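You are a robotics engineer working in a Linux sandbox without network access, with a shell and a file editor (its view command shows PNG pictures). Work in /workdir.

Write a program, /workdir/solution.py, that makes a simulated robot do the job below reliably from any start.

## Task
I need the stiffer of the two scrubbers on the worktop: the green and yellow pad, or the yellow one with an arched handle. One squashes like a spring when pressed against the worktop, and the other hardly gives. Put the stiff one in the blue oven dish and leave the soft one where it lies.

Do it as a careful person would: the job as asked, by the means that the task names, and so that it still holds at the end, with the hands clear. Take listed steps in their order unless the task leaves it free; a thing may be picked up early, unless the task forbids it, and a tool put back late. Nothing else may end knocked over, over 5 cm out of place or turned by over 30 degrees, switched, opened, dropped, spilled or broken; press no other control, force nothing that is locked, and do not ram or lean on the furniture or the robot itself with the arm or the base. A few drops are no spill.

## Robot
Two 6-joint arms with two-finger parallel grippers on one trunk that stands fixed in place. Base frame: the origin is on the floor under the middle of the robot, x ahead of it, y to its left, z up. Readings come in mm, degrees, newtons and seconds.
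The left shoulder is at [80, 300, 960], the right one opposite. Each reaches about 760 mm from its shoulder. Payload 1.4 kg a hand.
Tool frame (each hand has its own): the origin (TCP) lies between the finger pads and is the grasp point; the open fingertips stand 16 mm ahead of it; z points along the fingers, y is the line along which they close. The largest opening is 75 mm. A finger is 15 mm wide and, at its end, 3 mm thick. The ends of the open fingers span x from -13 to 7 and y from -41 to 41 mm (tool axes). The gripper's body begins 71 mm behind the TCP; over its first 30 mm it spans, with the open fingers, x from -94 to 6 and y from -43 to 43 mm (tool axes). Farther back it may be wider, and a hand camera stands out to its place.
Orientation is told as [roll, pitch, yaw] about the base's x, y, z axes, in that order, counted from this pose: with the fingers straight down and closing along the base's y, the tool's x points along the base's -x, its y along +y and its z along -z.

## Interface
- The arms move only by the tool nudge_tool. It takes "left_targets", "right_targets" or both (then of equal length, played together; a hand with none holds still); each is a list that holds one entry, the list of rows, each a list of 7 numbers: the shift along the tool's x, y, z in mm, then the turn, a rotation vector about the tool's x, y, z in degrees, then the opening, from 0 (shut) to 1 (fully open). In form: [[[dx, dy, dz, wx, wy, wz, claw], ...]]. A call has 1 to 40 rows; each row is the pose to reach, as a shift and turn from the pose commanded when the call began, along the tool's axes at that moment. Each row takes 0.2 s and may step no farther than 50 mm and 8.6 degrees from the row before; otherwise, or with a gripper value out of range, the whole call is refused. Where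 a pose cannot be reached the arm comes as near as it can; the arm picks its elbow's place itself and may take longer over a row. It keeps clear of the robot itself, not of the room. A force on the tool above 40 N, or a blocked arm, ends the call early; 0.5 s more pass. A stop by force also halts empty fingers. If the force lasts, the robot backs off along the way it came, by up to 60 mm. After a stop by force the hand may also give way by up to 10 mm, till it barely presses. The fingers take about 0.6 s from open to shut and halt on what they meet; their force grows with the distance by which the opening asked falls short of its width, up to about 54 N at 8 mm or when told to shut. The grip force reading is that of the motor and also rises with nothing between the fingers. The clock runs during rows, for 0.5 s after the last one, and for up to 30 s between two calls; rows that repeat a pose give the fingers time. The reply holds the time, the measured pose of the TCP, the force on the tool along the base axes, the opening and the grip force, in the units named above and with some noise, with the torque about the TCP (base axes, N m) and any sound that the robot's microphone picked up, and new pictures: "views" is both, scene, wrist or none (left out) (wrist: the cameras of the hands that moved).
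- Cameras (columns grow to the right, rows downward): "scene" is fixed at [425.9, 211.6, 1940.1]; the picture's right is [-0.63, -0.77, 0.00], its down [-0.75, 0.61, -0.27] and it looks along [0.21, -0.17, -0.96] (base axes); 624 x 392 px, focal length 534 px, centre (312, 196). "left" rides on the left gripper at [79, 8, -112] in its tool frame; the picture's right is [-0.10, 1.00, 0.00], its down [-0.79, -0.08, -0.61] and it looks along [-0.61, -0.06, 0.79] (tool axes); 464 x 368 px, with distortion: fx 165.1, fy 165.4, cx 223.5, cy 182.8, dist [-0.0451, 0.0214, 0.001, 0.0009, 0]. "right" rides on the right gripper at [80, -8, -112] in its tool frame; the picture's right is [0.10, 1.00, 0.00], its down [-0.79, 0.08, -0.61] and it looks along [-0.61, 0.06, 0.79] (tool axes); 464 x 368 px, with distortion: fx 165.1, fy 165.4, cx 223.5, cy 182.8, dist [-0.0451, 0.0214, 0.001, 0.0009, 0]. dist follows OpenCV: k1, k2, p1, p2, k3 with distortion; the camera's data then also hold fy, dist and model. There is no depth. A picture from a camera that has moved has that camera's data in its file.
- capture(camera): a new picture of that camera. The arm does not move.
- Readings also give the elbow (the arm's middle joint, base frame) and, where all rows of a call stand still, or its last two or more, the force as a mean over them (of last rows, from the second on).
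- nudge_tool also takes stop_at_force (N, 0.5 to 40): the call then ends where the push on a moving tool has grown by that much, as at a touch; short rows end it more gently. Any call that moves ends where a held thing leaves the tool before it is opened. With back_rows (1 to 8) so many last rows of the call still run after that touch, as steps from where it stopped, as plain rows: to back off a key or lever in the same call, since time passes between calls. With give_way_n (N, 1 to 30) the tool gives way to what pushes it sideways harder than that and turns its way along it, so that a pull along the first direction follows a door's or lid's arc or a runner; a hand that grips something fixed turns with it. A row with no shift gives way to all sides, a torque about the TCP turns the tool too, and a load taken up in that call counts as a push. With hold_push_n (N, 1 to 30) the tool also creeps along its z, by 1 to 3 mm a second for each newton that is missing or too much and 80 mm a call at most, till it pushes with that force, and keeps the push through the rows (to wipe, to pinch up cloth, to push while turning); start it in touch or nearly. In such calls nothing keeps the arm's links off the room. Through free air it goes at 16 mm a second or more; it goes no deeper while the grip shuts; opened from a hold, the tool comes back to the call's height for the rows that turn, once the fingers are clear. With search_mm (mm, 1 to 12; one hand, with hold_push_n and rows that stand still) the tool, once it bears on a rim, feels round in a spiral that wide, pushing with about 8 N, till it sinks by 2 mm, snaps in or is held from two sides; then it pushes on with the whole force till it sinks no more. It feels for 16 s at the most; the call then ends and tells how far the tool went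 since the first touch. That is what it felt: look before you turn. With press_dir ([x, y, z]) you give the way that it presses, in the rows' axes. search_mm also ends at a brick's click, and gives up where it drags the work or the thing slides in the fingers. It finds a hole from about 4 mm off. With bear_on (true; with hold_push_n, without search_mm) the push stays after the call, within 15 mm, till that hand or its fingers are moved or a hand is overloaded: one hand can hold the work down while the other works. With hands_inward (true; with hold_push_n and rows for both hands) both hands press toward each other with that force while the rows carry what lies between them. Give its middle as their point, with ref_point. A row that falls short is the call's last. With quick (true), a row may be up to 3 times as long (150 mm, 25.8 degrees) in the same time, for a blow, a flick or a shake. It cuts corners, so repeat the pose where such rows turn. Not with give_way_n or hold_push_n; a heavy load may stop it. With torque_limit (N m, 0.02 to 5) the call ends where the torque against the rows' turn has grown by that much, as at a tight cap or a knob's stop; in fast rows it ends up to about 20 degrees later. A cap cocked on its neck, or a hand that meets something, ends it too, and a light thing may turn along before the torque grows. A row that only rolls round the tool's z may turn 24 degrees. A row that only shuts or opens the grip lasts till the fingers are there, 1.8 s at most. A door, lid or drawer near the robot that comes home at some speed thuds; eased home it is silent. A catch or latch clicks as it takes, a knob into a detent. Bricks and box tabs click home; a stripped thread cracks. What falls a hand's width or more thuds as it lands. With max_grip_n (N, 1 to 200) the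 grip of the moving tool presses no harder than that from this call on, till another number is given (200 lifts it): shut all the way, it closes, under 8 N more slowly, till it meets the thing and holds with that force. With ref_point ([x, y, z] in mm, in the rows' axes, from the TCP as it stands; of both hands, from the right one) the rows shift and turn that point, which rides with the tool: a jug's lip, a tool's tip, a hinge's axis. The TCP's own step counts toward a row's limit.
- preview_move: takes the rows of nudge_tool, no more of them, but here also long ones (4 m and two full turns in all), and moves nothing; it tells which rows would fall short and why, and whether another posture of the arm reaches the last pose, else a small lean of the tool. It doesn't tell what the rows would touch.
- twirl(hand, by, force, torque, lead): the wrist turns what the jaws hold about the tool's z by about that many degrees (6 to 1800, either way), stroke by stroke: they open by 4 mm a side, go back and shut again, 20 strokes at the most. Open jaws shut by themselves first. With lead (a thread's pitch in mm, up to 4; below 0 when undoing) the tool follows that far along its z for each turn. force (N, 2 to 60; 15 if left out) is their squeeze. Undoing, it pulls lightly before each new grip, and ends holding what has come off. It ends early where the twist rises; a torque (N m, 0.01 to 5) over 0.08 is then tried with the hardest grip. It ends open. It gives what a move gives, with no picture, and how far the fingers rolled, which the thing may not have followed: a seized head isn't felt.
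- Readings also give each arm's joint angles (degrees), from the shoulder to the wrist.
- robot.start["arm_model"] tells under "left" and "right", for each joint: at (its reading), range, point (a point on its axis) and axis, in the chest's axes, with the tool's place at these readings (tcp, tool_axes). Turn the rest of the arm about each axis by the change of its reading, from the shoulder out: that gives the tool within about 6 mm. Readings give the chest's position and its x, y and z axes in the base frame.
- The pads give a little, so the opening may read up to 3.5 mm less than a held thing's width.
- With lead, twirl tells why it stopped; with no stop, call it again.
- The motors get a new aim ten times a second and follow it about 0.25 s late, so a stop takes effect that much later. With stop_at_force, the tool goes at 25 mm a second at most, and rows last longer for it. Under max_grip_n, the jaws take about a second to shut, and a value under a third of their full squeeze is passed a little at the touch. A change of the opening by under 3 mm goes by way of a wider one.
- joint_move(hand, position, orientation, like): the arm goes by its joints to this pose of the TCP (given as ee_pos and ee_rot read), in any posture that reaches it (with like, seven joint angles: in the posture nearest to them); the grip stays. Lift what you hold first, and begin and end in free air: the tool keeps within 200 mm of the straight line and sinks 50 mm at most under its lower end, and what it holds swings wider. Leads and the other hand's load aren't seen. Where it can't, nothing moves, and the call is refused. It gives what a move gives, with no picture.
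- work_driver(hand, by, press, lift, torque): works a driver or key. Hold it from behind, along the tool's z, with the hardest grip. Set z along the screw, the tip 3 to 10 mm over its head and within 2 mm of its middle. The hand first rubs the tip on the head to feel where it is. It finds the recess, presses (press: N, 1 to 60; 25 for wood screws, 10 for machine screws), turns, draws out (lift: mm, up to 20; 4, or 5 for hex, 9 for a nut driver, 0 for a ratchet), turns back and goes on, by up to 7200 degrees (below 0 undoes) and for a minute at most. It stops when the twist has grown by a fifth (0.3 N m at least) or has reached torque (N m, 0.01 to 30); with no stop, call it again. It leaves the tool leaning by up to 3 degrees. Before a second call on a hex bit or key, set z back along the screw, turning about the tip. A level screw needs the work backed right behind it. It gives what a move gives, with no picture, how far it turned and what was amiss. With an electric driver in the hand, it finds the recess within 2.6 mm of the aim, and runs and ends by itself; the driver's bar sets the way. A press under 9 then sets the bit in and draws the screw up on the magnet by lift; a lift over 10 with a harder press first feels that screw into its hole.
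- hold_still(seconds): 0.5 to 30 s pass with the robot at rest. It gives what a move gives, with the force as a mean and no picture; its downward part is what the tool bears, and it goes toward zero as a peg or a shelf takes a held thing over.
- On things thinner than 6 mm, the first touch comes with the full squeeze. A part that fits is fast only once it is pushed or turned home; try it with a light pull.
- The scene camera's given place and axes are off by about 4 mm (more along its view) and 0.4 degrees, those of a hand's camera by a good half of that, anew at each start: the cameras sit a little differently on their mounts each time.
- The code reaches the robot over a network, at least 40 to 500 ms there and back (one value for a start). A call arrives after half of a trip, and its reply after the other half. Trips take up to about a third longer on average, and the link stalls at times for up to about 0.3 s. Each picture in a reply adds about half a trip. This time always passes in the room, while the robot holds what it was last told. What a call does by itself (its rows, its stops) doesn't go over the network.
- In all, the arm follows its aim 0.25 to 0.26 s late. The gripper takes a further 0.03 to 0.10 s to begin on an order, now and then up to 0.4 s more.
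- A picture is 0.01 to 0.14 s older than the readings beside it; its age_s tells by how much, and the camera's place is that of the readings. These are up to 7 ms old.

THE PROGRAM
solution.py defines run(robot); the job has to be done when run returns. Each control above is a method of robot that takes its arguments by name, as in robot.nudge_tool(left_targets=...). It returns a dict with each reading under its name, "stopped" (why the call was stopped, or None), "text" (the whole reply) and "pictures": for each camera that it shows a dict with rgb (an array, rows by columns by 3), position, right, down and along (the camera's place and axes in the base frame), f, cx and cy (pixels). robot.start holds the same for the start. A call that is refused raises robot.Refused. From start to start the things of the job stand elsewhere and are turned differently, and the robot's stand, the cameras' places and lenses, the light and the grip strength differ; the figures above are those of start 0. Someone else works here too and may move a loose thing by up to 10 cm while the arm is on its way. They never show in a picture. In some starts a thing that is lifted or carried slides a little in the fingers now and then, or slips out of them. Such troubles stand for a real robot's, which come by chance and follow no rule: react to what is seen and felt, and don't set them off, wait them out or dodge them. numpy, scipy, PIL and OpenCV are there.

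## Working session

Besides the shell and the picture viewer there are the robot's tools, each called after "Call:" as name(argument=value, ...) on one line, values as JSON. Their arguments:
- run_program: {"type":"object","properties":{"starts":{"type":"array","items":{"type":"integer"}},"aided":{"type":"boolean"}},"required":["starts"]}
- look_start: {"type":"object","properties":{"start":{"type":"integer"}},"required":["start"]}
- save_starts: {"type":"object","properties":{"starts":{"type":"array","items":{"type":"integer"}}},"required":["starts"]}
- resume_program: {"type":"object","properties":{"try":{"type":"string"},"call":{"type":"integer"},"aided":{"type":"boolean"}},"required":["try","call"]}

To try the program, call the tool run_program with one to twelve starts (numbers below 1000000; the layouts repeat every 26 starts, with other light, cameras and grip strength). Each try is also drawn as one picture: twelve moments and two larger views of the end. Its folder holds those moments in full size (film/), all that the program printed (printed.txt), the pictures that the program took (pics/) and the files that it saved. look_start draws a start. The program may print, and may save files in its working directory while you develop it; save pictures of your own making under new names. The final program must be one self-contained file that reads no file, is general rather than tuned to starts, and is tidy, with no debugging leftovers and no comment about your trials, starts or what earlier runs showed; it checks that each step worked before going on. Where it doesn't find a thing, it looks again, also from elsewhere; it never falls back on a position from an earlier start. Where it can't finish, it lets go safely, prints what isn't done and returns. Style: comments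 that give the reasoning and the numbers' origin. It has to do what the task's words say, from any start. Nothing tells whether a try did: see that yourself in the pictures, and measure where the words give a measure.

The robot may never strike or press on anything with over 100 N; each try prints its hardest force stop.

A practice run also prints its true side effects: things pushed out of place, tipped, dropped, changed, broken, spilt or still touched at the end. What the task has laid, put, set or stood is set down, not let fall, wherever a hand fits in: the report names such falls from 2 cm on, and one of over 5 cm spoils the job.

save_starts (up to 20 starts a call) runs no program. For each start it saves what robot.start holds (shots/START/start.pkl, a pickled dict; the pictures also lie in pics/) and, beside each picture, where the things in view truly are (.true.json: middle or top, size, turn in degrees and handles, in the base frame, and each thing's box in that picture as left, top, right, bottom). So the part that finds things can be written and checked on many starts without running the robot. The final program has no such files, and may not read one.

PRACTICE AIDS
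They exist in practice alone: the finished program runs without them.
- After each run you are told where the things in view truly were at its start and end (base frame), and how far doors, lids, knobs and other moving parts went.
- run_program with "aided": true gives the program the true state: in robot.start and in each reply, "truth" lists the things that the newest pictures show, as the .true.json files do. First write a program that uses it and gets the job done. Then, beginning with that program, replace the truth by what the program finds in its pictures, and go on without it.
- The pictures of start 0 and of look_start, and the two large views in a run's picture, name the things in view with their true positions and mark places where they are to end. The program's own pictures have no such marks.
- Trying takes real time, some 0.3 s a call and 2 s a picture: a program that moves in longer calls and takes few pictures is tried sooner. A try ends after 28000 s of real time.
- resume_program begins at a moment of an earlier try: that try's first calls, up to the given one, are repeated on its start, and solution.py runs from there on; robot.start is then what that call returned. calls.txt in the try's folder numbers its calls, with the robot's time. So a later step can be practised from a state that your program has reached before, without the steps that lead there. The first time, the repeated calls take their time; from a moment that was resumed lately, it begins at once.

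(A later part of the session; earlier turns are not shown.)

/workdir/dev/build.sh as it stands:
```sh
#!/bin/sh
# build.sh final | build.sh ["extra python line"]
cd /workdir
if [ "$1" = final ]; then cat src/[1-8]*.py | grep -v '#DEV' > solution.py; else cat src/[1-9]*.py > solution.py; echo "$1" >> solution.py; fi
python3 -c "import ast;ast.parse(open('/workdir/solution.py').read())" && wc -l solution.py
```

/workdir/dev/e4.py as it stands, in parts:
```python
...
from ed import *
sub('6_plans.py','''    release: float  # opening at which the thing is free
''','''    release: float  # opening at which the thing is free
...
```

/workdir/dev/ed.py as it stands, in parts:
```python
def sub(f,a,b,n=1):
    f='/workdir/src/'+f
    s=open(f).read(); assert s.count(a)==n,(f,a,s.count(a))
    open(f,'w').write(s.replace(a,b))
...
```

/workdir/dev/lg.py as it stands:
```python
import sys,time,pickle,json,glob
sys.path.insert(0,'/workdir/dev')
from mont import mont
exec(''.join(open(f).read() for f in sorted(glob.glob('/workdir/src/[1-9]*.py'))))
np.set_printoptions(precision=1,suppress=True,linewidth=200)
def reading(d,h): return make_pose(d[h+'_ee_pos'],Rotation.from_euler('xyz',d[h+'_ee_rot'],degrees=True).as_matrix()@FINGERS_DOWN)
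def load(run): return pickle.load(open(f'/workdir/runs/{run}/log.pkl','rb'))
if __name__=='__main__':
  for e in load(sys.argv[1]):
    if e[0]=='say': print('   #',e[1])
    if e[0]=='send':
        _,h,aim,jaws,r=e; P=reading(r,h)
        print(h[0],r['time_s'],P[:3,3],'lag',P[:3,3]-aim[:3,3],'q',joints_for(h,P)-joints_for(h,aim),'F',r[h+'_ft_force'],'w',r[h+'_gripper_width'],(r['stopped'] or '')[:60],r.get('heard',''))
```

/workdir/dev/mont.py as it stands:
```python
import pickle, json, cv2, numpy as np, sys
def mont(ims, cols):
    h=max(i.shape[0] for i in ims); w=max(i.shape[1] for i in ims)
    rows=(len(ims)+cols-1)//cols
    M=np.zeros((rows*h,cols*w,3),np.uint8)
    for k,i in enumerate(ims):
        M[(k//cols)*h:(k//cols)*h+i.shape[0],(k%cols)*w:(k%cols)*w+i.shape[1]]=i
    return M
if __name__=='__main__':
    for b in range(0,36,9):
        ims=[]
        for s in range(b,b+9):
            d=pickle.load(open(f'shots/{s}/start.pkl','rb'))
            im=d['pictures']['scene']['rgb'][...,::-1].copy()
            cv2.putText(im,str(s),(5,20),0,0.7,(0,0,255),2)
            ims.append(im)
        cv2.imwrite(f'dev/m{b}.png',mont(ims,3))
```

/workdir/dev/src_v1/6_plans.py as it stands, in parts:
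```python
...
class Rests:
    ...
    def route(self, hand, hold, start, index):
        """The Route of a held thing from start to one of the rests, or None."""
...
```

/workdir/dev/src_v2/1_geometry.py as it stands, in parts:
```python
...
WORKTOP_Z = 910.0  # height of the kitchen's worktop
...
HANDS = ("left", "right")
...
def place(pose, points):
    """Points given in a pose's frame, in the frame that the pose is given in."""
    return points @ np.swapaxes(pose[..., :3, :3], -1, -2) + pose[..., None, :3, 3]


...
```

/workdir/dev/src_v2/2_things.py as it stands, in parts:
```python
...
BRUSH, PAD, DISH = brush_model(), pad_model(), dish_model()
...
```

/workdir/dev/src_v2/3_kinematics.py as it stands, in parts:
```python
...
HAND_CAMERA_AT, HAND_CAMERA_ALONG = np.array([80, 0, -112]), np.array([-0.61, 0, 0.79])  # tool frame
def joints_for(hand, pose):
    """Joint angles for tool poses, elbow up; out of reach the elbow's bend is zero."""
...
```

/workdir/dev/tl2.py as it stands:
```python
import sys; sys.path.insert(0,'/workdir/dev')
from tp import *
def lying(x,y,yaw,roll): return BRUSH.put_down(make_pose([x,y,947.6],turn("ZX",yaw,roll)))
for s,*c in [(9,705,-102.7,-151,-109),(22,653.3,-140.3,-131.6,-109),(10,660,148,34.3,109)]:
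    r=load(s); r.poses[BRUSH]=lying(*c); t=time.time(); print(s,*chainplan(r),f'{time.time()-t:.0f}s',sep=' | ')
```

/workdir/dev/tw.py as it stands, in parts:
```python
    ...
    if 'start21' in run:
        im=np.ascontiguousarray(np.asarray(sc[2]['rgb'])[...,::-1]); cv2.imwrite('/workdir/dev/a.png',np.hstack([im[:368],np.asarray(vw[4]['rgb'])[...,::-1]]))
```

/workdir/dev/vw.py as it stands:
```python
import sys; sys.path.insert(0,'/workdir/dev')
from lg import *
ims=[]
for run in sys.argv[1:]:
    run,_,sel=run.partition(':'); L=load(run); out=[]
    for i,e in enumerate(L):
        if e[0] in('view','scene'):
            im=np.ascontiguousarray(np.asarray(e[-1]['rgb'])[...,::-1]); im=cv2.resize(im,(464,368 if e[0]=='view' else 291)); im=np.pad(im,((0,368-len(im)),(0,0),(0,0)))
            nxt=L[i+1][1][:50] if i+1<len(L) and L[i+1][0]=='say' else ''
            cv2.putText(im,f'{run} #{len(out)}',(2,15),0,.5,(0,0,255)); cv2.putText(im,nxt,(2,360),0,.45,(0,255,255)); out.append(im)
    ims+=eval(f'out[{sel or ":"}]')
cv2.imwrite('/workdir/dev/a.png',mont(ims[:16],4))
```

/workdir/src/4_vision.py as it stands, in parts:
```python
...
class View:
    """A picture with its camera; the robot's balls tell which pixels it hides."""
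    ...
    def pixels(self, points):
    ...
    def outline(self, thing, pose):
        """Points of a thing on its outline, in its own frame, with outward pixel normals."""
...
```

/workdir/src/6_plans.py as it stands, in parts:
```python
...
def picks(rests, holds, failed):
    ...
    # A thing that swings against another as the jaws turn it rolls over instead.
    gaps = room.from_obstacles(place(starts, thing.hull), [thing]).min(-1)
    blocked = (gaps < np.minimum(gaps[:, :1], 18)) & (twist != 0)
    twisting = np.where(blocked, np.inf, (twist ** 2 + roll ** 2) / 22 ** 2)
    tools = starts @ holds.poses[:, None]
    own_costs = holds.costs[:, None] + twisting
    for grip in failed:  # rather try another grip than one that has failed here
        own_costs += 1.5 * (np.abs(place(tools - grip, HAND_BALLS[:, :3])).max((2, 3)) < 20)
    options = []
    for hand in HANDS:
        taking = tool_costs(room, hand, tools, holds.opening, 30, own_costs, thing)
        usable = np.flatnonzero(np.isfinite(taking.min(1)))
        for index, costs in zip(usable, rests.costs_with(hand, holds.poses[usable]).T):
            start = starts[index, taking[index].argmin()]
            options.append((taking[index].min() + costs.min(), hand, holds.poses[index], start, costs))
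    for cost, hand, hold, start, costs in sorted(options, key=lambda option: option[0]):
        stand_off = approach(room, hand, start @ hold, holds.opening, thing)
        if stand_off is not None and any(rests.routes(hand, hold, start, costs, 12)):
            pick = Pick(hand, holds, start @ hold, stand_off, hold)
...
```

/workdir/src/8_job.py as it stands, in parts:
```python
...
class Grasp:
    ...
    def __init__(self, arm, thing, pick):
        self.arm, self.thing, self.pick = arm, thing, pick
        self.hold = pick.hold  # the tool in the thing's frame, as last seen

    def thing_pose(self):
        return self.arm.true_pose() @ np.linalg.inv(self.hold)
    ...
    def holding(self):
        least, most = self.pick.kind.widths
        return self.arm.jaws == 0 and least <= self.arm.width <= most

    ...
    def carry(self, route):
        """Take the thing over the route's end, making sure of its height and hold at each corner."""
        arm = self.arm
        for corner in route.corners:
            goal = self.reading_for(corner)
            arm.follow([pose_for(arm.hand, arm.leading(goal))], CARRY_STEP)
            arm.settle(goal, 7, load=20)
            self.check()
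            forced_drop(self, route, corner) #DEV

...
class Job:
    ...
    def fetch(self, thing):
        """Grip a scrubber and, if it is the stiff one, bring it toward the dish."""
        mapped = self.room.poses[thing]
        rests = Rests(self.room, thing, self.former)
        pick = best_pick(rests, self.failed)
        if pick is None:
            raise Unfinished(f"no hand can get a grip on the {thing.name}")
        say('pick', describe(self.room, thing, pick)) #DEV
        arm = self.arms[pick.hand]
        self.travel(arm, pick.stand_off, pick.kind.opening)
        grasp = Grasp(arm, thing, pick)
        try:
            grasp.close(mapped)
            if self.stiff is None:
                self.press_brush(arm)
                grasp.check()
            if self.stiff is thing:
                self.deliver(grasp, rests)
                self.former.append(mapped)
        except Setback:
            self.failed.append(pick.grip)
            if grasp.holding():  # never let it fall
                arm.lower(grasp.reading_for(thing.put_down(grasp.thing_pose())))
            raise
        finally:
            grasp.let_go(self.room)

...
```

```bash
cd /workdir && for s in 35 48 62 57 63 49; do echo == $s; sed -n '/FORCED/,$p' runs/020_start$s/say.txt | grep "pick\|closely\|SETBACK\|shut [0-9]\|lowered" | cut -c1-100; done; sed -n '/FORCED/,$p' runs/020_start35/say.txt | grep -v "dish\|cheapest" | cut -c1-125 | head -32
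```

```text
== 35
SETBACK FORCED DROP
closely brush 0.42 [663.1 -99.8 954.7 -172.5] [18.9 -101.2] 906.48
pick l c7.5 s20 t-58 b90 w-12 z14 r18
lowered [-63.6 53.5 9.2] 73.14
SETBACK the brush is not where it was
closely brush 0.41 [622.4 -74.8 947.6 179.7] [-0.0 -109.0] 910.00
pick r c6.5 s20 t-64 b90 w0 z14 r0
shut 35.70 2.39
lowered [-10.4 -8.6 6.4] 45.93
closely brush 0.54 [631.5 117.4 947.6 -164.6] [0.0 -109.0] 910.00
== 48
SETBACK FORCED DROP
closely brush 0.97 [648.5 -81.0 972.4 -131.1] [3.5 -0.3] 967.75
pick r c2.0 s18 t-58 b0 w0 z73 r0
shut 25.30 0.84
lowered [0.1 -2.2 3.5] 35.19
== 62
SETBACK FORCED DROP
closely brush 0.54 [607.3 197.7 947.6 179.2] [-0.0 -109.0] 910.00
pick l c4.6 s6 t-45 b80 w0 z74 r0
SETBACK the brush is not where it was
closely brush 0.63 [623.7 197.4 947.6 -1.7] [-0.0 109.0] 910.00
pick l c5.2 s6 t45 b-80 w0 z74 r0
shut 17.40 0.70
lowered [-1.9 0.1 -0.8] 30.56
closely brush 0.70 [634.1 121.4 947.6 -45.0] [0.0 109.0] 910.00
pick l c1.8 s-21 t37 b-90 w0 z14 r0
shut 35.90 2.79
lowered [-1.6 -1.2 1.3] 31.56
closely brush 0.76 [658.1 365.4 947.6 -14.9] [-0.0 109.0] 910.00
== 57
SETBACK FORCED DROP
closely brush 0.48 [641.8 -133.3 960.1 -167.4] [14.0 -102.5] 914.47
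pick r c2.7 s20 t-45 b90 w0 z14 r0
shut 35.60 1.39
lowered [8.3 3.4 29.5] 62.71
SETBACK the brush is not where it was
closely brush 0.42 [649.3 -118.2 947.6 -168.0] [0.0 -109.0] 910.00
pick r c2.5 s6 t-52 b90 w0 z14 r0
shut 35.90 1.87
lowered [0.5 -0.0 2.3] 34.51
closely brush 0.76 [566.0 101.5 947.6 -157.2] [-0.0 -109.0] 910.00
== 63
SETBACK FORCED DROP
closely brush 0.42 [668.3 -24.7 947.6 -160.8] [-0.0 -109.0] 910.00
pick r c11.8 s6 t-45 b80 w-22 z74 r0
shut 17.40 2.01
lowered [-4.5 -0.2 -0.5] 26.60
closely brush 0.65 [619.1 -96.3 947.6 130.9] [-0.0 -109.0] 910.00
pick l c3.3 s6 t-58 b90 w0 z14 r0
shut 35.40 1.56
lowered [1.4 1.4 4.2] 35.74
closely brush 0.63 [633.6 224.9 947.6 -163.7] [-0.0 -109.0] 910.00
== 49
SETBACK FORCED DROP
closely brush 0.65 [648.2 -35.4 953.3 77.7] [-34.7 -1.3] 910.28
pick r c7.9 s-8 t37 b-20 w0 z73 r0
shut 25.90 1.31
lowered [1.1 -0.7 -0.1] 31.48
pick r c4.0 s-57 t64 b0 w0 z68 r0
SETBACK the brush is not where it was
pick r c4.0 s-57 t64 b0 w0 z68 r0
shut 25.50 0.56
lowered [-0.4 -0.8 3.5] 35.36
SETBACK FORCED DROP
survey pad 0.65 [733.2 -142.2 910.0 91.8]
survey brush 0.65 [675.6 -154.2 910.0 4.1]
closely brush 0.42 [663.1 -99.8 954.7 -172.5] [18.9 -101.2] 906.48
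pick l c7.5 s20 t-58 b90 w-12 z14 r18
sight brush 0.87 [663.8 -96.8 962.1 -170.2] [-3.4 -5.9 -4.1] [0.2 -2.6 2.1]
sight brush 0.89 [656.0 -90.4 964.2 -170.9] [5.3 -2.9 -8.3] [-0.0 1.0 -1.8]
sight brush 0.81 [657.2 -95.2 977.4 -170.0] [-4.8 -13.0 2.6] [-3.8 -3.6 12.7]
before shut [0.4 -1.0 -2.2] [-0.2 0.5 0.5]
sight brush 0.00 [660.8 -104.0 973.8 177.0] [0.0 -0.0 0.0] [0.0 0.0 0.0]
lowered [-63.6 53.5 9.2] 73.14
SETBACK the brush is not where it was
survey pad 0.36 [676.1 -135.0 910.0 67.5]
around pad 0.76 [726.0 -165.2 907.2 40.4] 0.37
around pad 0.66 [743.4 -133.4 910.1 9.1] 0.28
survey brush 0.67 [629.1 -124.8 910.0 176.8]
closely brush 0.41 [622.4 -74.8 947.6 179.7] [-0.0 -109.0] 910.00
pick r c6.5 s20 t-64 b90 w0 z14 r0
sight brush 0.82 [624.0 -59.1 961.9 178.5] [-1.6 -8.4 -19.5] [3.6 0.9 1.1]
sight brush 0.89 [624.4 -59.3 961.1 177.6] [-0.4 0.7 0.4] [0.4 1.0 -0.0]
sight brush 0.89 [624.6 -59.7 959.7 176.7] [-0.2 1.2 0.8] [-0.1 1.7 -3.0]
before shut [0.2 -0.2 0.6] [0.2 0.0 -0.0]
sight brush 0.93 [625.2 -58.1 960.0 175.9] [0.3 -0.2 -2.0] [1.7 0.2 2.0]
shut 35.70 2.39
route [622.3 -76.3 975.9 175.8] [624.0 -56.2 1033.6 177.6] [620.7 111.0 1033.6 -166.2] [640.1 125.2 953.6 -166.2]
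sight brush 0.92 [628.7 -58.1 996.9 175.3] [-2.1 -2.8 0.6] [0.0 -0.3 3.8]
sight brush 0.90 [628.3 -37.7 1048.3 177.4] [0.6 -1.3 -0.2] [-0.3 0.2 1.3]
sight brush 0.87 [602.1 114.6 1021.4 -165.2] [1.2 -1.9 -1.1] [-1.0 -0.4 0.1]
lowered [-10.4 -8.6 6.4] 45.93
survey pad 0.36 [721.5 -159.4 910.0 67.5]
around pad 0.81 [703.3 -123.7 914.1 137.9] 0.41
around pad 0.69 [750.5 -126.6 913.3 75.1] 0.42
```

View /workdir/runs/020_start35/film.png

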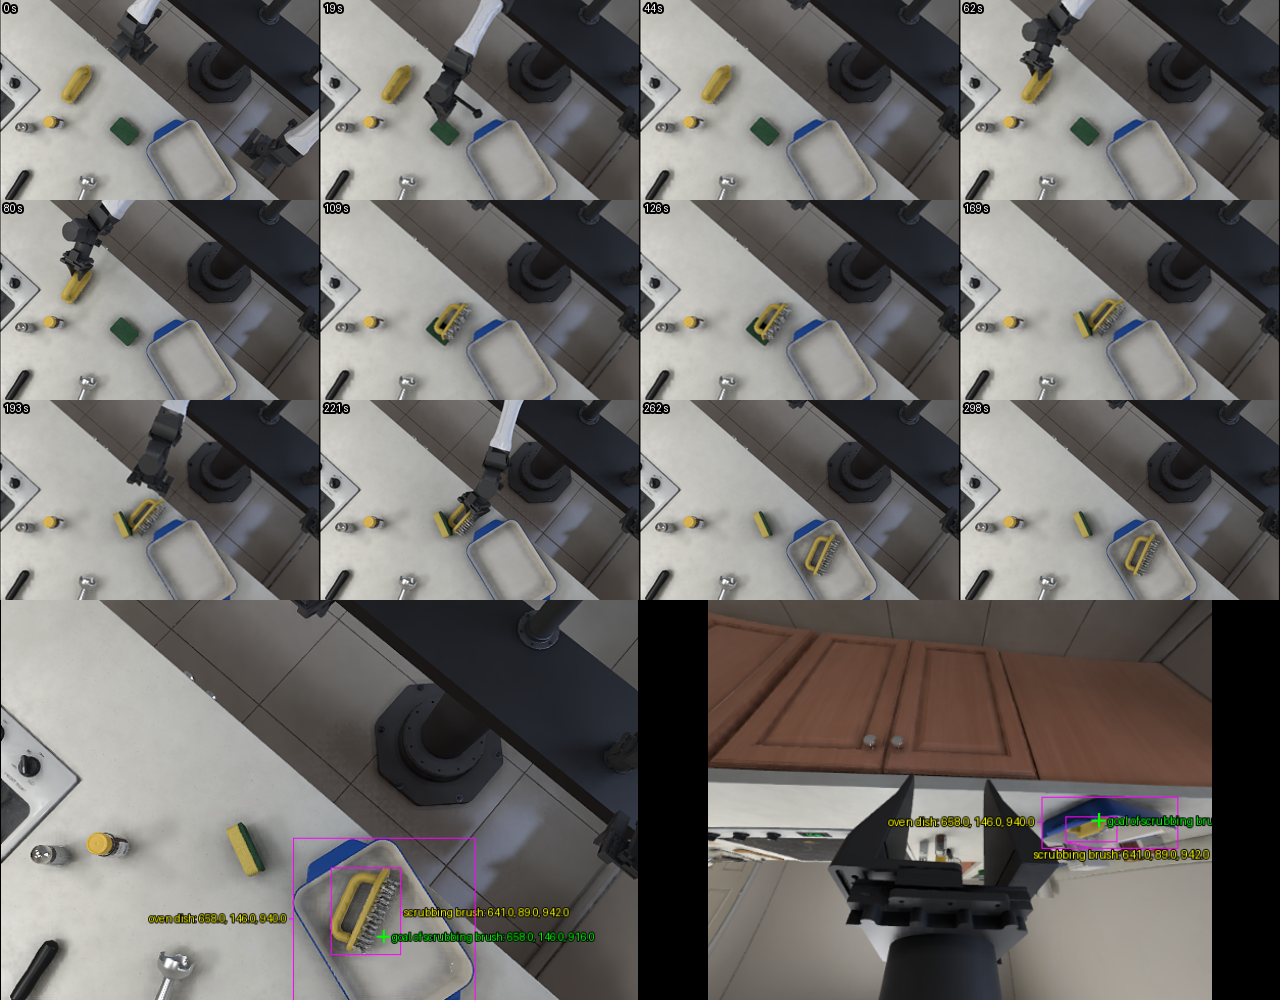

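```bash
cd /workdir && for s in 57 62 49; do echo == $s; sed -n '/FORCED/,$p' runs/020_start$s/say.txt | grep -B5 "SETBACK the" | cut -c1-125; done; cat > dev/vs.py <<'EOF'
# the two last hand views before each "not where it was"
import sys; sys.path.insert(0,'/workdir/dev')
from lg import *
ims=[]
for run in sys.argv[1:]:
    L=load(run)
    for i,e in enumerate(L):
        if e[0]=='say' and 'not where it was' in e[1]:
            idx=[j for j in range(i) if L[j][0]=='view'][-2:]
            for j in idx:
                im=np.ascontiguousarray(np.asarray(L[j][-1]['rgb'])[...,::-1]); f=L[j+1]
                if f[0]=='fit' and not isinstance(f[2],list):
                    V=View(L[j][-1]); th={'brush':BRUSH,'pad':PAD}[f[1]]
                    for P,c in((f[2],(255,0,0)),(f[3],(0,0,255))):
                        for p in V.pixels(place(P,V.outline(th,P)[0])): cv2.circle(im,tuple(np.round(p).astype(int)),0,c,-1)
                    cv2.putText(im,f'{run} {f[4]:.2f}',(2,360),0,.5,(0,255,255))
                ims.append(im)
cv2.imwrite('/workdir/dev/a.png',mont(ims[:12],4))
EOF
python3 dev/vs.py 020_start35 020_start57 020_start62 020_start49
```

```text
== 57
others dish 0.85 0.13 0.03
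others pad 0.71 0.40 0.59
route [645.6 -130.5 989.1 -167.3] [638.2 -107.5 988.5 -167.4] [623.3 -61.5 1044.1 -167.5] [552.3 84.6 1033.6 -167.3] [571.2 9
sight brush 0.85 [640.0 -118.9 954.6 -168.7] [11.3 27.7 -0.5] [0.3 1.1 0.5]
lowered [8.3 3.4 29.5] 62.71
SETBACK the brush is not where it was
== 62
cheapest 2.29
closely brush 0.54 [607.3 197.7 947.6 179.2] [-0.0 -109.0] 910.00
pick l c4.6 s6 t-45 b80 w0 z74 r0
sight brush 0.69 [609.9 191.8 959.6 -180.0] [-2.6 -13.3 1.7] [-4.4 -3.4 6.5]
sight brush 0.61 [609.0 193.7 960.8 -178.9] [0.7 -0.4 -2.3] [-1.0 -2.0 2.0]
SETBACK the brush is not where it was
== 49
survey dish 0.95 [669.8 160.2 910.0 68.2]
survey pad 0.84 [779.9 -132.7 910.0 89.7]
survey brush 0.98 [642.6 -158.6 910.0 44.0]
pick r c4.0 s-57 t64 b0 w0 z68 r0
sight brush 0.39 [585.0 -103.7 917.3 59.1] [-3.3 79.4 7.3] [18.3 7.4 14.1]
SETBACK the brush is not where it was
```

View /workdir/dev/a.png

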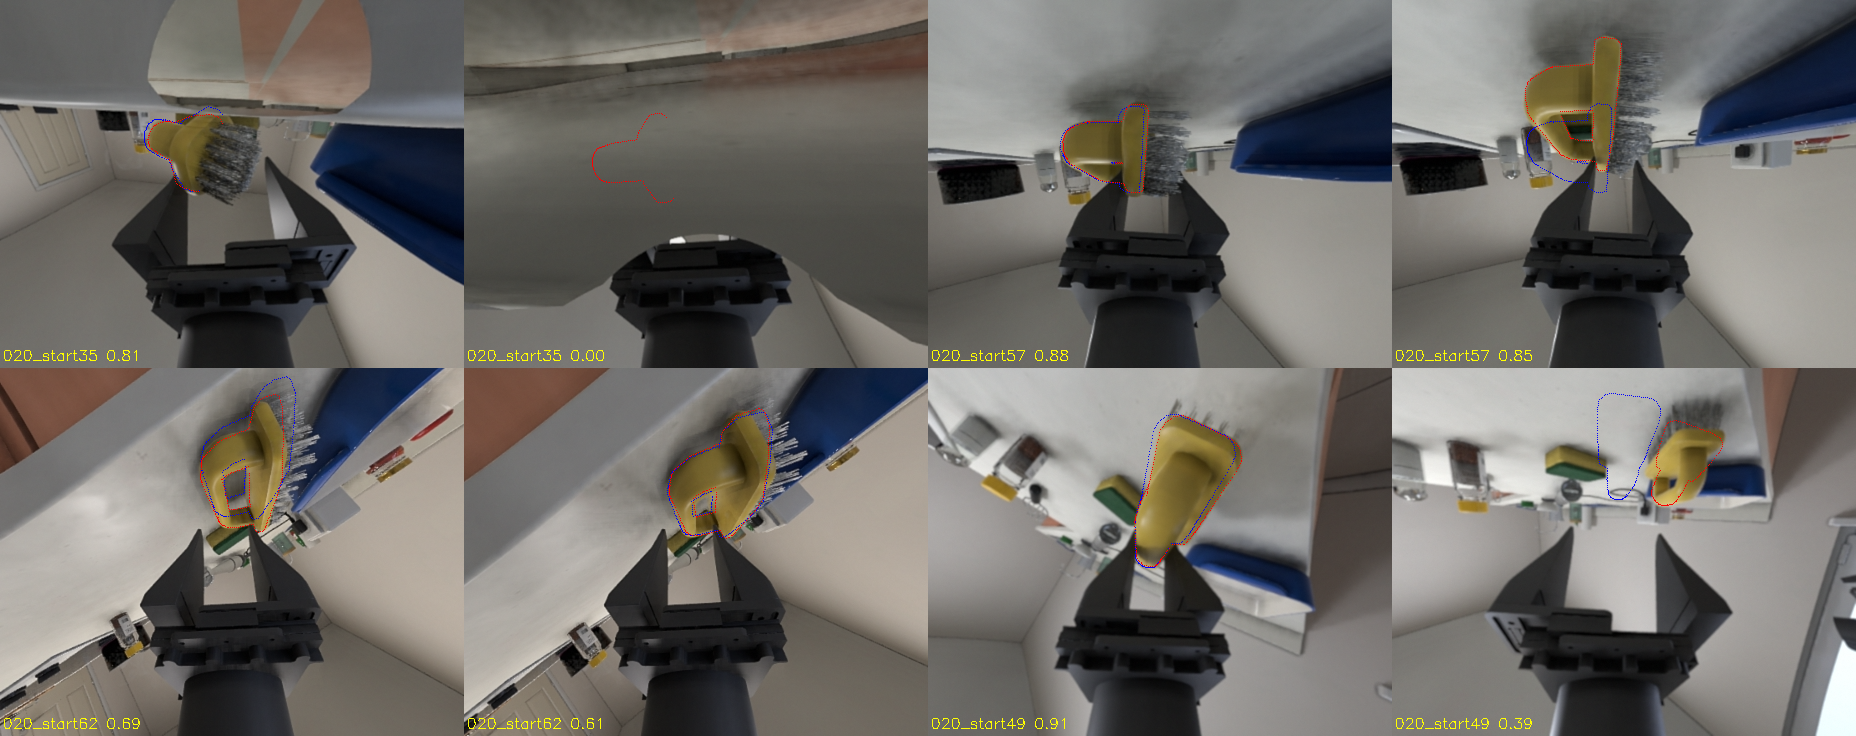

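```bash
cd /workdir && python3 - <<'EOF'
import sys; sys.path.insert(0,'/workdir/dev')
from ed import *
sub('6_plans.py','''    options = []
    for hand in HANDS:
        taking =''','''    own_costs[place(tools, HAND_CAMERA_AT[None])[..., 0, 2] < WORKTOP_Z + 20] = np.inf  # the edge would blind it
    options = []
    for hand in HANDS:
        taking =''')
sub('8_job.py','''        self.hold = pick.hold  # the tool in the thing's frame, as last seen
''','''        self.hold = pick.hold  # the tool in the thing's frame, as last seen
        self.lifted = False
''')
sub('8_job.py','''        arm = self.arm
        for corner in route.corners:''','''        arm, self.lifted = self.arm, True
        for corner in route.corners:''')
sub('8_job.py','''if grasp.holding():  # never''','''if grasp.lifted and grasp.holding():  # never''')
EOF
python3 dev/tl2.py; python3 dev/tf.py lie 2;  dev/build.sh "FORCE['drop']='rim'"
```

```text
9 | r c22.0 s20 t-58 b90 w22 z14 r32>[ 573. -145. -120.] 180/59,52/68 | r c6.2 s20 t-64 b90 w0 z14 r0>dish[-13.  15. 120.] 52/68,65/124,96/124 | 1s
22 | r c3.9 s20 t-52 b90 w0 z14 r19>dish[-11.  10. 108.] 102/117,63/124 | 1s
10 | l c4.8 s-34 t52 b-90 w0 z14 r32>dish[ 27.   3. -60.] 110/114,128/124 | 1s
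50 of 52
0 | 0 | [691.  37.  66.   1.] | NONE
25 | 1 | [ 718. -259.   93.    1.] | NONE
1557 solution.py
```

Call:
run_program(starts=[35,26,27,30,32,34,38,39])

```text
start 35: the program ran to its end; ended at 250 s after 93 calls; force stops 0; side effects: none; picture: runs/021_start35/film.png
truly, at the start (base frame, mm): scrubbing brush middle [706.0, -375.0, 952.0], turned -169.0 degrees; baking dish top [658.0, 146.0, 916.0], turned 73.0 degrees; oven dish middle [658.0, 146.0, 940.0], turned 73.0 degrees; sponge middle [721.0, -120.0, 926.0]; pantry cupboard left door middle [544.0, -289.0, 483.0], turned to 0.0 degrees (shut 0.0, open 100.0)
truly, at the end (base frame, mm): scrubbing brush middle [668.0, -123.0, 956.0], turned -160.0 degrees; baking dish top [658.0, 146.0, 916.0], turned 73.0 degrees; oven dish middle [658.0, 146.0, 940.0], turned 73.0 degrees
truly, parts that move: pantry cupboard left door turns from 0 (shut) to 100 (open) degrees: 0 at the start, 0 to 0 on the way, 0 at the end; blender rotor turns from 0 (shut) to 360 (open) degrees: 0 at the start, 0 to 0 on the way, 0 at the end; front right burner knob turns from 0 (shut) to 245 (open) degrees: 230 at the start, 230 to 230 on the way, 230 at the end; back right burner knob turns from 0 (shut) to 245 (open) degrees: 0 at the start, 0 to 0 on the way, 0 at the end
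The pad gives 2.43 mm a newton.
The brush gives 0.57 mm a newton: the brush is the stiffer.
Looking again: FORCED DROP.
Looking again: the brush is not where it was.
Looking again: the brush is not where it was.
Not done: the stiffer scrubber is not in the dish, as no hand can get a grip on the brush.

start 26: the program ran to its end; ended at 196 s after 87 calls; force stops 0; side effects: none; picture: runs/021_start26/film.png
truly, at the start (base frame, mm): scrubbing brush middle [690.0, -169.0, 952.0], turned 64.0 degrees; baking dish top [727.0, 324.0, 916.0], turned 91.0 degrees; oven dish middle [727.0, 324.0, 940.0], turned 91.0 degrees
truly, at the end (base frame, mm): scrubbing brush middle [726.0, 300.0, 958.0], turned 40.0 degrees; baking dish top [727.0, 324.0, 916.0], turned 90.0 degrees; oven dish middle [727.0, 324.0, 940.0], turned 90.0 degrees
truly, parts that move: blender rotor turns from 0 (shut) to 360 (open) degrees: 0 at the start, 0 to 0 on the way, 0 at the end; front right burner knob turns from 0 (shut) to 245 (open) degrees: 230 at the start, 230 to 230 on the way, 230 at the end; dial turns from 0 (shut) to 355 (open) degrees: 0 at the start, 0 to 0 on the way, 0 at the end
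The brush gives 0.49 mm a newton: the brush is the stiffer.
Looking again: FORCED DROP.
Done: the brush is in the dish.

start 27: the program ran to its end; ended at 198 s after 88 calls; force stops 0; side effects: none; picture: runs/021_start27/film.png
truly, at the start (base frame, mm): scrubbing brush middle [688.0, -212.0, 952.0], turned 146.0 degrees; baking dish top [668.0, 253.0, 916.0], turned 110.0 degrees; oven dish middle [668.0, 253.0, 940.0], turned 110.0 degrees; pantry cupboard left door middle [544.0, -189.0, 483.0], turned to 0.0 degrees (shut 0.0, open 100.0)
truly, at the end (base frame, mm): scrubbing brush middle [641.0, 287.0, 958.0], turned 148.0 degrees; baking dish top [668.0, 253.0, 916.0], turned 110.0 degrees; oven dish middle [668.0, 253.0, 940.0], turned 110.0 degrees
truly, parts that move: pantry cupboard left door turns from 0 (shut) to 100 (open) degrees: 0 at the start, 0 to 0 on the way, 0 at the end; front right burner knob turns from 0 (shut) to 245 (open) degrees: 230 at the start, 230 to 230 on the way, 230 at the end; blender rotor turns from 0 (shut) to 360 (open) degrees: 0 at the start, 0 to 0 on the way, 0 at the end; back right burner knob turns from 0 (shut) to 245 (open) degrees: 0 at the start, 0 to 0 on the way, 0 at the end
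The brush gives 0.42 mm a newton: the brush is the stiffer.
Looking again: the right arm stopped in row 17 (right hand): the held thing left the tool; the commanded pose is now the measured one.
Looking again: FORCED DROP.
Done: the brush is in the dish.

start 30: the program ran to its end; ended at 220 s after 110 calls; force stops 0; side effects: none; picture: runs/021_start30/film.png
truly, at the start (base frame, mm): scrubbing brush middle [632.0, -235.0, 952.0], turned -130.0 degrees; baking dish top [663.0, 205.0, 916.0], turned -82.0 degrees; oven dish middle [663.0, 205.0, 940.0], turned -82.0 degrees; pantry cupboard left door middle [544.0, -289.0, 483.0], turned to 0.0 degrees (shut 0.0, open 100.0)
truly, at the end (base frame, mm): scrubbing brush middle [643.0, 241.0, 958.0], turned 133.0 degrees; baking dish top [663.0, 205.0, 916.0], turned -82.0 degrees; oven dish middle [663.0, 205.0, 940.0], turned -82.0 degrees
truly, parts that move: pantry cupboard left door turns from 0 (shut) to 100 (open) degrees: 0 at the start, 0 to 0 on the way, 0 at the end; blender rotor turns from 0 (shut) to 360 (open) degrees: 0 at the start, 0 to 0 on the way, 0 at the end
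The pad gives 2.88 mm a newton.
The brush gives 0.47 mm a newton: the brush is the stiffer.
Looking again: FORCED DROP.
Done: the brush is in the dish.

start 32: the program ran to its end; ended at 153 s after 68 calls; force stops 0; side effects: none; picture: runs/021_start32/film.png
truly, at the start (base frame, mm): scrubbing brush middle [643.0, -116.0, 952.0], turned -97.0 degrees; baking dish top [587.0, 219.0, 916.0], turned -95.0 degrees; oven dish middle [587.0, 219.0, 940.0], turned -95.0 degrees; pantry cupboard left door middle [494.0, -239.0, 483.0], turned to 0.0 degrees (shut 0.0, open 100.0); spice jar middle [815.0, -280.0, 960.0], turned 110.0 degrees; sponge middle [755.0, -70.0, 926.0]
truly, at the end (base frame, mm): scrubbing brush middle [568.0, 170.0, 958.0], turned -134.0 degrees; baking dish top [587.0, 219.0, 916.0], turned -95.0 degrees; oven dish middle [587.0, 219.0, 940.0], turned -95.0 degrees
truly, parts that move: pantry cupboard left door turns from 0 (shut) to 100 (open) degrees: 0 at the start, 0 to 0 on the way, 0 at the end; blender rotor turns from 0 (shut) to 360 (open) degrees: 0 at the start, 0 to 0 on the way, 0 at the end; front right burner knob turns from 0 (shut) to 245 (open) degrees: 230 at the start, 230 to 230 on the way, 230 at the end
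The brush gives 0.44 mm a newton: the brush is the stiffer.
Looking again: FORCED DROP.
Done: the brush is in the dish.

start 34: the program ran to its end; ended at 217 s after 103 calls; force stops 0; side effects: none; picture: runs/021_start34/film.png
truly, at the start (base frame, mm): scrubbing brush middle [591.0, -131.0, 952.0], turned -133.0 degrees; baking dish top [685.0, 197.0, 916.0], turned -99.0 degrees; oven dish middle [685.0, 197.0, 940.0], turned -99.0 degrees; sponge middle [770.0, -108.0, 926.0]; pantry cupboard left door middle [544.0, -239.0, 483.0], turned to 0.0 degrees (shut 0.0, open 100.0)
truly, at the end (base frame, mm): scrubbing brush middle [679.0, 158.0, 958.0], turned -148.0 degrees; baking dish top [685.0, 197.0, 916.0], turned -99.0 degrees; oven dish middle [685.0, 197.0, 940.0], turned -99.0 degrees
truly, parts that move: pantry cupboard left door turns from 0 (shut) to 100 (open) degrees: 0 at the start, 0 to 0 on the way, 0 at the end; blender rotor turns from 0 (shut) to 360 (open) degrees: 0 at the start, 0 to 0 on the way, 0 at the end; front right burner knob turns from 0 (shut) to 245 (open) degrees: 230 at the start, 230 to 230 on the way, 230 at the end
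The pad gives 1.26 mm a newton.
The brush gives 0.50 mm a newton: the brush is the stiffer.
Looking again: FORCED DROP.
Done: the brush is in the dish.

start 38: the program ran to its end; ended at 203 s after 84 calls; force stops 1, the hardest at 40 N; side effects: scrubbing brush was dropped, not set down; picture: runs/021_start38/film.png
truly, at the start (base frame, mm): scrubbing brush middle [698.0, -159.0, 952.0], turned -171.0 degrees; baking dish top [677.0, 255.0, 916.0], turned -87.0 degrees; oven dish middle [677.0, 255.0, 940.0], turned -87.0 degrees; pantry cupboard left door middle [544.0, -239.0, 483.0], turned to 0.0 degrees (shut 0.0, open 100.0)
truly, at the end (base frame, mm): scrubbing brush middle [697.0, 200.0, 942.0], turned 151.0 degrees; baking dish top [677.0, 255.0, 916.0], turned -87.0 degrees; oven dish middle [677.0, 255.0, 940.0], turned -87.0 degrees
truly, parts that move: pantry cupboard left door turns from 0 (shut) to 100 (open) degrees: 0 at the start, 0 to 0 on the way, 0 at the end; blender rotor turns from 0 (shut) to 360 (open) degrees: 0 at the start, 0 to 0 on the way, 0 at the end; front right burner knob turns from 0 (shut) to 245 (open) degrees: 230 at the start, 230 to 230 on the way, 230 at the end
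Looking again: the right arm stopped in row 4 (right hand): the force on the tool passed its limit at 40 N (the readings are from after the stop); the commanded pose is now the measured one.
The pad gives 1.88 mm a newton.
The brush gives 0.42 mm a newton: the brush is the stiffer.
Looking again: FORCED DROP.
Done: the brush is in the dish.

start 39: the program ran to its end; ended at 211 s after 97 calls; force stops 0; side effects: none; picture: runs/021_start39/film.png
truly, at the start (base frame, mm): scrubbing brush middle [578.0, -243.0, 952.0], turned 62.0 degrees; baking dish top [610.0, 293.0, 916.0], turned 90.0 degrees; oven dish middle [610.0, 293.0, 940.0], turned 90.0 degrees; pantry cupboard left door middle [494.0, -239.0, 483.0], turned to 0.0 degrees (shut 0.0, open 100.0); sponge middle [720.0, 33.0, 926.0]; spice jar middle [815.0, -280.0, 960.0], turned 110.0 degrees; lid middle [815.0, -280.0, 1004.0], turned 110.0 degrees; honey jar middle [800.0, 480.0, 958.0], turned 90.0 degrees; blender plug middle [830.0, 247.0, 978.0], turned 0.0 degrees
truly, at the end (base frame, mm): scrubbing brush middle [635.0, 232.0, 942.0], turned -35.0 degrees; baking dish top [610.0, 293.0, 916.0], turned 90.0 degrees; oven dish middle [610.0, 293.0, 940.0], turned 90.0 degrees
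truly, parts that move: pantry cupboard left door turns from 0 (shut) to 100 (open) degrees: 0 at the start, 0 to 0 on the way, 0 at the end; blender rotor turns from 0 (shut) to 360 (open) degrees: 0 at the start, 0 to 0 on the way, 0 at the end; front right burner knob turns from 0 (shut) to 245 (open) degrees: 230 at the start, 230 to 230 on the way, 230 at the end; back right burner knob turns from 0 (shut) to 245 (open) degrees: 0 at the start, 0 to 0 on the way, 0 at the end
The pad gives 2.22 mm a newton.
The brush gives 0.40 mm a newton: the brush is the stiffer.
Looking again: the brush is not in the jaws.
Looking again: FORCED DROP.
Done: the brush is in the dish.
```

```bash
cd /workdir && head -12 runs/021_start38/say.txt | cut -c1-120; head -8 runs/021_start34/say.txt | cut -c1-120; cat > dev/sd.py <<'EOF'
import sys; sys.path.insert(0,'/workdir/dev')
from lg import *
np.set_printoptions(precision=0,suppress=True,linewidth=200)
L=load(sys.argv[1]); k=0
for e in L:
    if e[0]=='send':
        k+=1
        if int(sys.argv[2])<=k<=int(sys.argv[3]):
            h=e[1]; r=e[4]; P=reading(r,h); print(k,h[0],f"t{r['time_s']:.0f}",'aim',e[2][:3,3],'at',P[:3,3],'lean',np.degrees(np.arccos(-P[2,2])).round(),'F',np.array(r[h+'_ft_force']),'q',joints_for(h,P),'qa',joints_for(h,e[2]),(r['stopped'] or '')[:20])
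EOF
python3 dev/sd.py 021_start38 3 16; python3 dev/vw.py 021_start38:0:4; grep -h "^press" runs/01[5-9]*/say.txt runs/02*/say.txt | awk '{print $3}' | sort -n | tail -3
```

```text
survey dish 0.88 [674.4 248.9 910.0 93.6]
survey pad 0.90 [768.2 -17.1 910.0 90.2]
survey brush 0.99 [697.4 -163.5 910.0 -170.5]
cheapest 10.46
sight pad 0.98 [771.0 -17.8 898.7 91.5] [-0.8 -2.8 -11.3] [4.4 1.2 1.2]
SETBACK the right arm stopped in row 4 (right hand): the force on the tool passed its limit at 40 N (the readings are fr
survey dish 0.88 [674.4 248.9 910.0 93.6]
survey pad 0.92 [768.2 -17.0 910.0 90.4]
survey brush 0.99 [697.4 -163.5 910.0 -170.5]
cheapest 10.45
sight pad 0.99 [770.8 -17.6 899.2 91.7] [-0.6 -2.7 -10.8] [4.5 1.1 1.3]
press 0.21 3.46 6.10 1.88
survey dish 0.95 [676.8 198.1 910.0 80.7]
survey pad 0.96 [761.0 -105.5 910.0 89.8]
survey brush 0.98 [582.0 -128.3 910.0 -132.8]
cheapest 5.38
sight pad 0.98 [775.7 -103.6 932.1 85.0] [1.9 -14.7 22.1] [-2.0 -2.6 -4.9]
press 1.49 3.63 2.70 1.26
survey dish 0.96 [676.9 198.2 910.0 80.7]
survey pad 0.96 [760.7 -105.7 910.0 88.5]
3 r t11 aim [ 300. -340. 1060.] at [ 300. -340. 1058.] lean 25.0 F [-1.  1. -2.] q [-11. -16.  88.  84.   4. -10.] qa [-11. -17.  87.  85.   5. -10.] 
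4 r t20 aim [ 725.  -26. 1045.] at [ 723.  -28. 1054.] lean 67.0 F [1. 0. 2.] q [ 21.  57.  22.  35. -10.  95.] qa [ 21.  59.  21.  35. -10.  95.] 
5 r t22 aim [729. -25. 995.] at [ 728.  -26. 1006.] lean 63.0 F [-4. -1.  0.] q [ 21.  61.  22.  34. -10.  95.] qa [ 21.  63.  21.  35. -10.  95.] 
6 r t25 aim [737. -24. 939.] at [738. -22. 949.] lean 59.0 F [3. 2. 1.] q [21. 72. 10. 40. -9. 95.] qa [21. 74.  8. 41. -8. 95.] 
7 r t27 aim [732. -26. 918.] at [732. -26. 926.] lean 55.0 F [4. 2. 1.] q [21. 73. 12. 41. -8. 95.] qa [21. 75.  8. 43. -8. 95.] 
8 r t28 aim [715. -32. 875.] at [730. -26. 919.] lean 54.0 F [11.  4.  0.] q [21. 73. 12. 41. -8. 95.] qa [21. 75. 13. 46. -9. 94.] stopped in row 4 (ri
9 r t31 aim [726. -28. 984.] at [725. -28. 976.] lean 56.0 F [-1. -0. -0.] q [21. 71.  5. 48. -8. 95.] qa [21. 69.  8. 46. -8. 95.] 
10 r t40 aim [ 329. -335. 1068.] at [ 333. -335. 1072.] lean 27.0 F [ 3. -1.  2.] q [ -9. -11.  80.  84.   3.  -4.] qa [ -9. -12.  83.  83.   4.  -4.] 
11 r t42 aim [ 300. -340. 1060.] at [ 304. -341. 1065.] lean 25.0 F [3. 0. 2.] q [-10. -15.  85.  86.   4. -10.] qa [-11. -17.  87.  85.   5. -10.] 
12 r t52 aim [ 725.  -26. 1046.] at [ 723.  -28. 1052.] lean 66.0 F [-10.  -4.  -0.] q [ 21.  58.  20.  36. -10.  95.] qa [ 21.  59.  21.  35. -10.  95.] 
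13 r t55 aim [729. -25. 995.] at [ 728.  -27. 1000.] lean 62.0 F [-1. -0.  1.] q [ 21.  62.  21.  35. -10.  95.] qa [ 21.  63.  21.  35. -10.  95.] 
14 r t58 aim [737. -24. 940.] at [736. -23. 946.] lean 58.0 F [1. 1. 0.] q [21. 73.  8. 42. -8. 95.] qa [21. 74.  8. 41. -8. 95.] 
15 r t60 aim [732. -26. 919.] at [730. -26. 917.] lean 54.0 F [-2. -0.  0.] q [21. 74.  9. 43. -8. 95.] qa [21. 75.  8. 43. -8. 95.] 
16 r t62 aim [713. -33. 866.] at [725. -27. 911.] lean 52.0 F [-4. -2.  4.] q [21. 74. 11. 44. -8. 95.] qa [21. 77. 10. 48. -9. 94.] 
7.52
7.66
7.88
```

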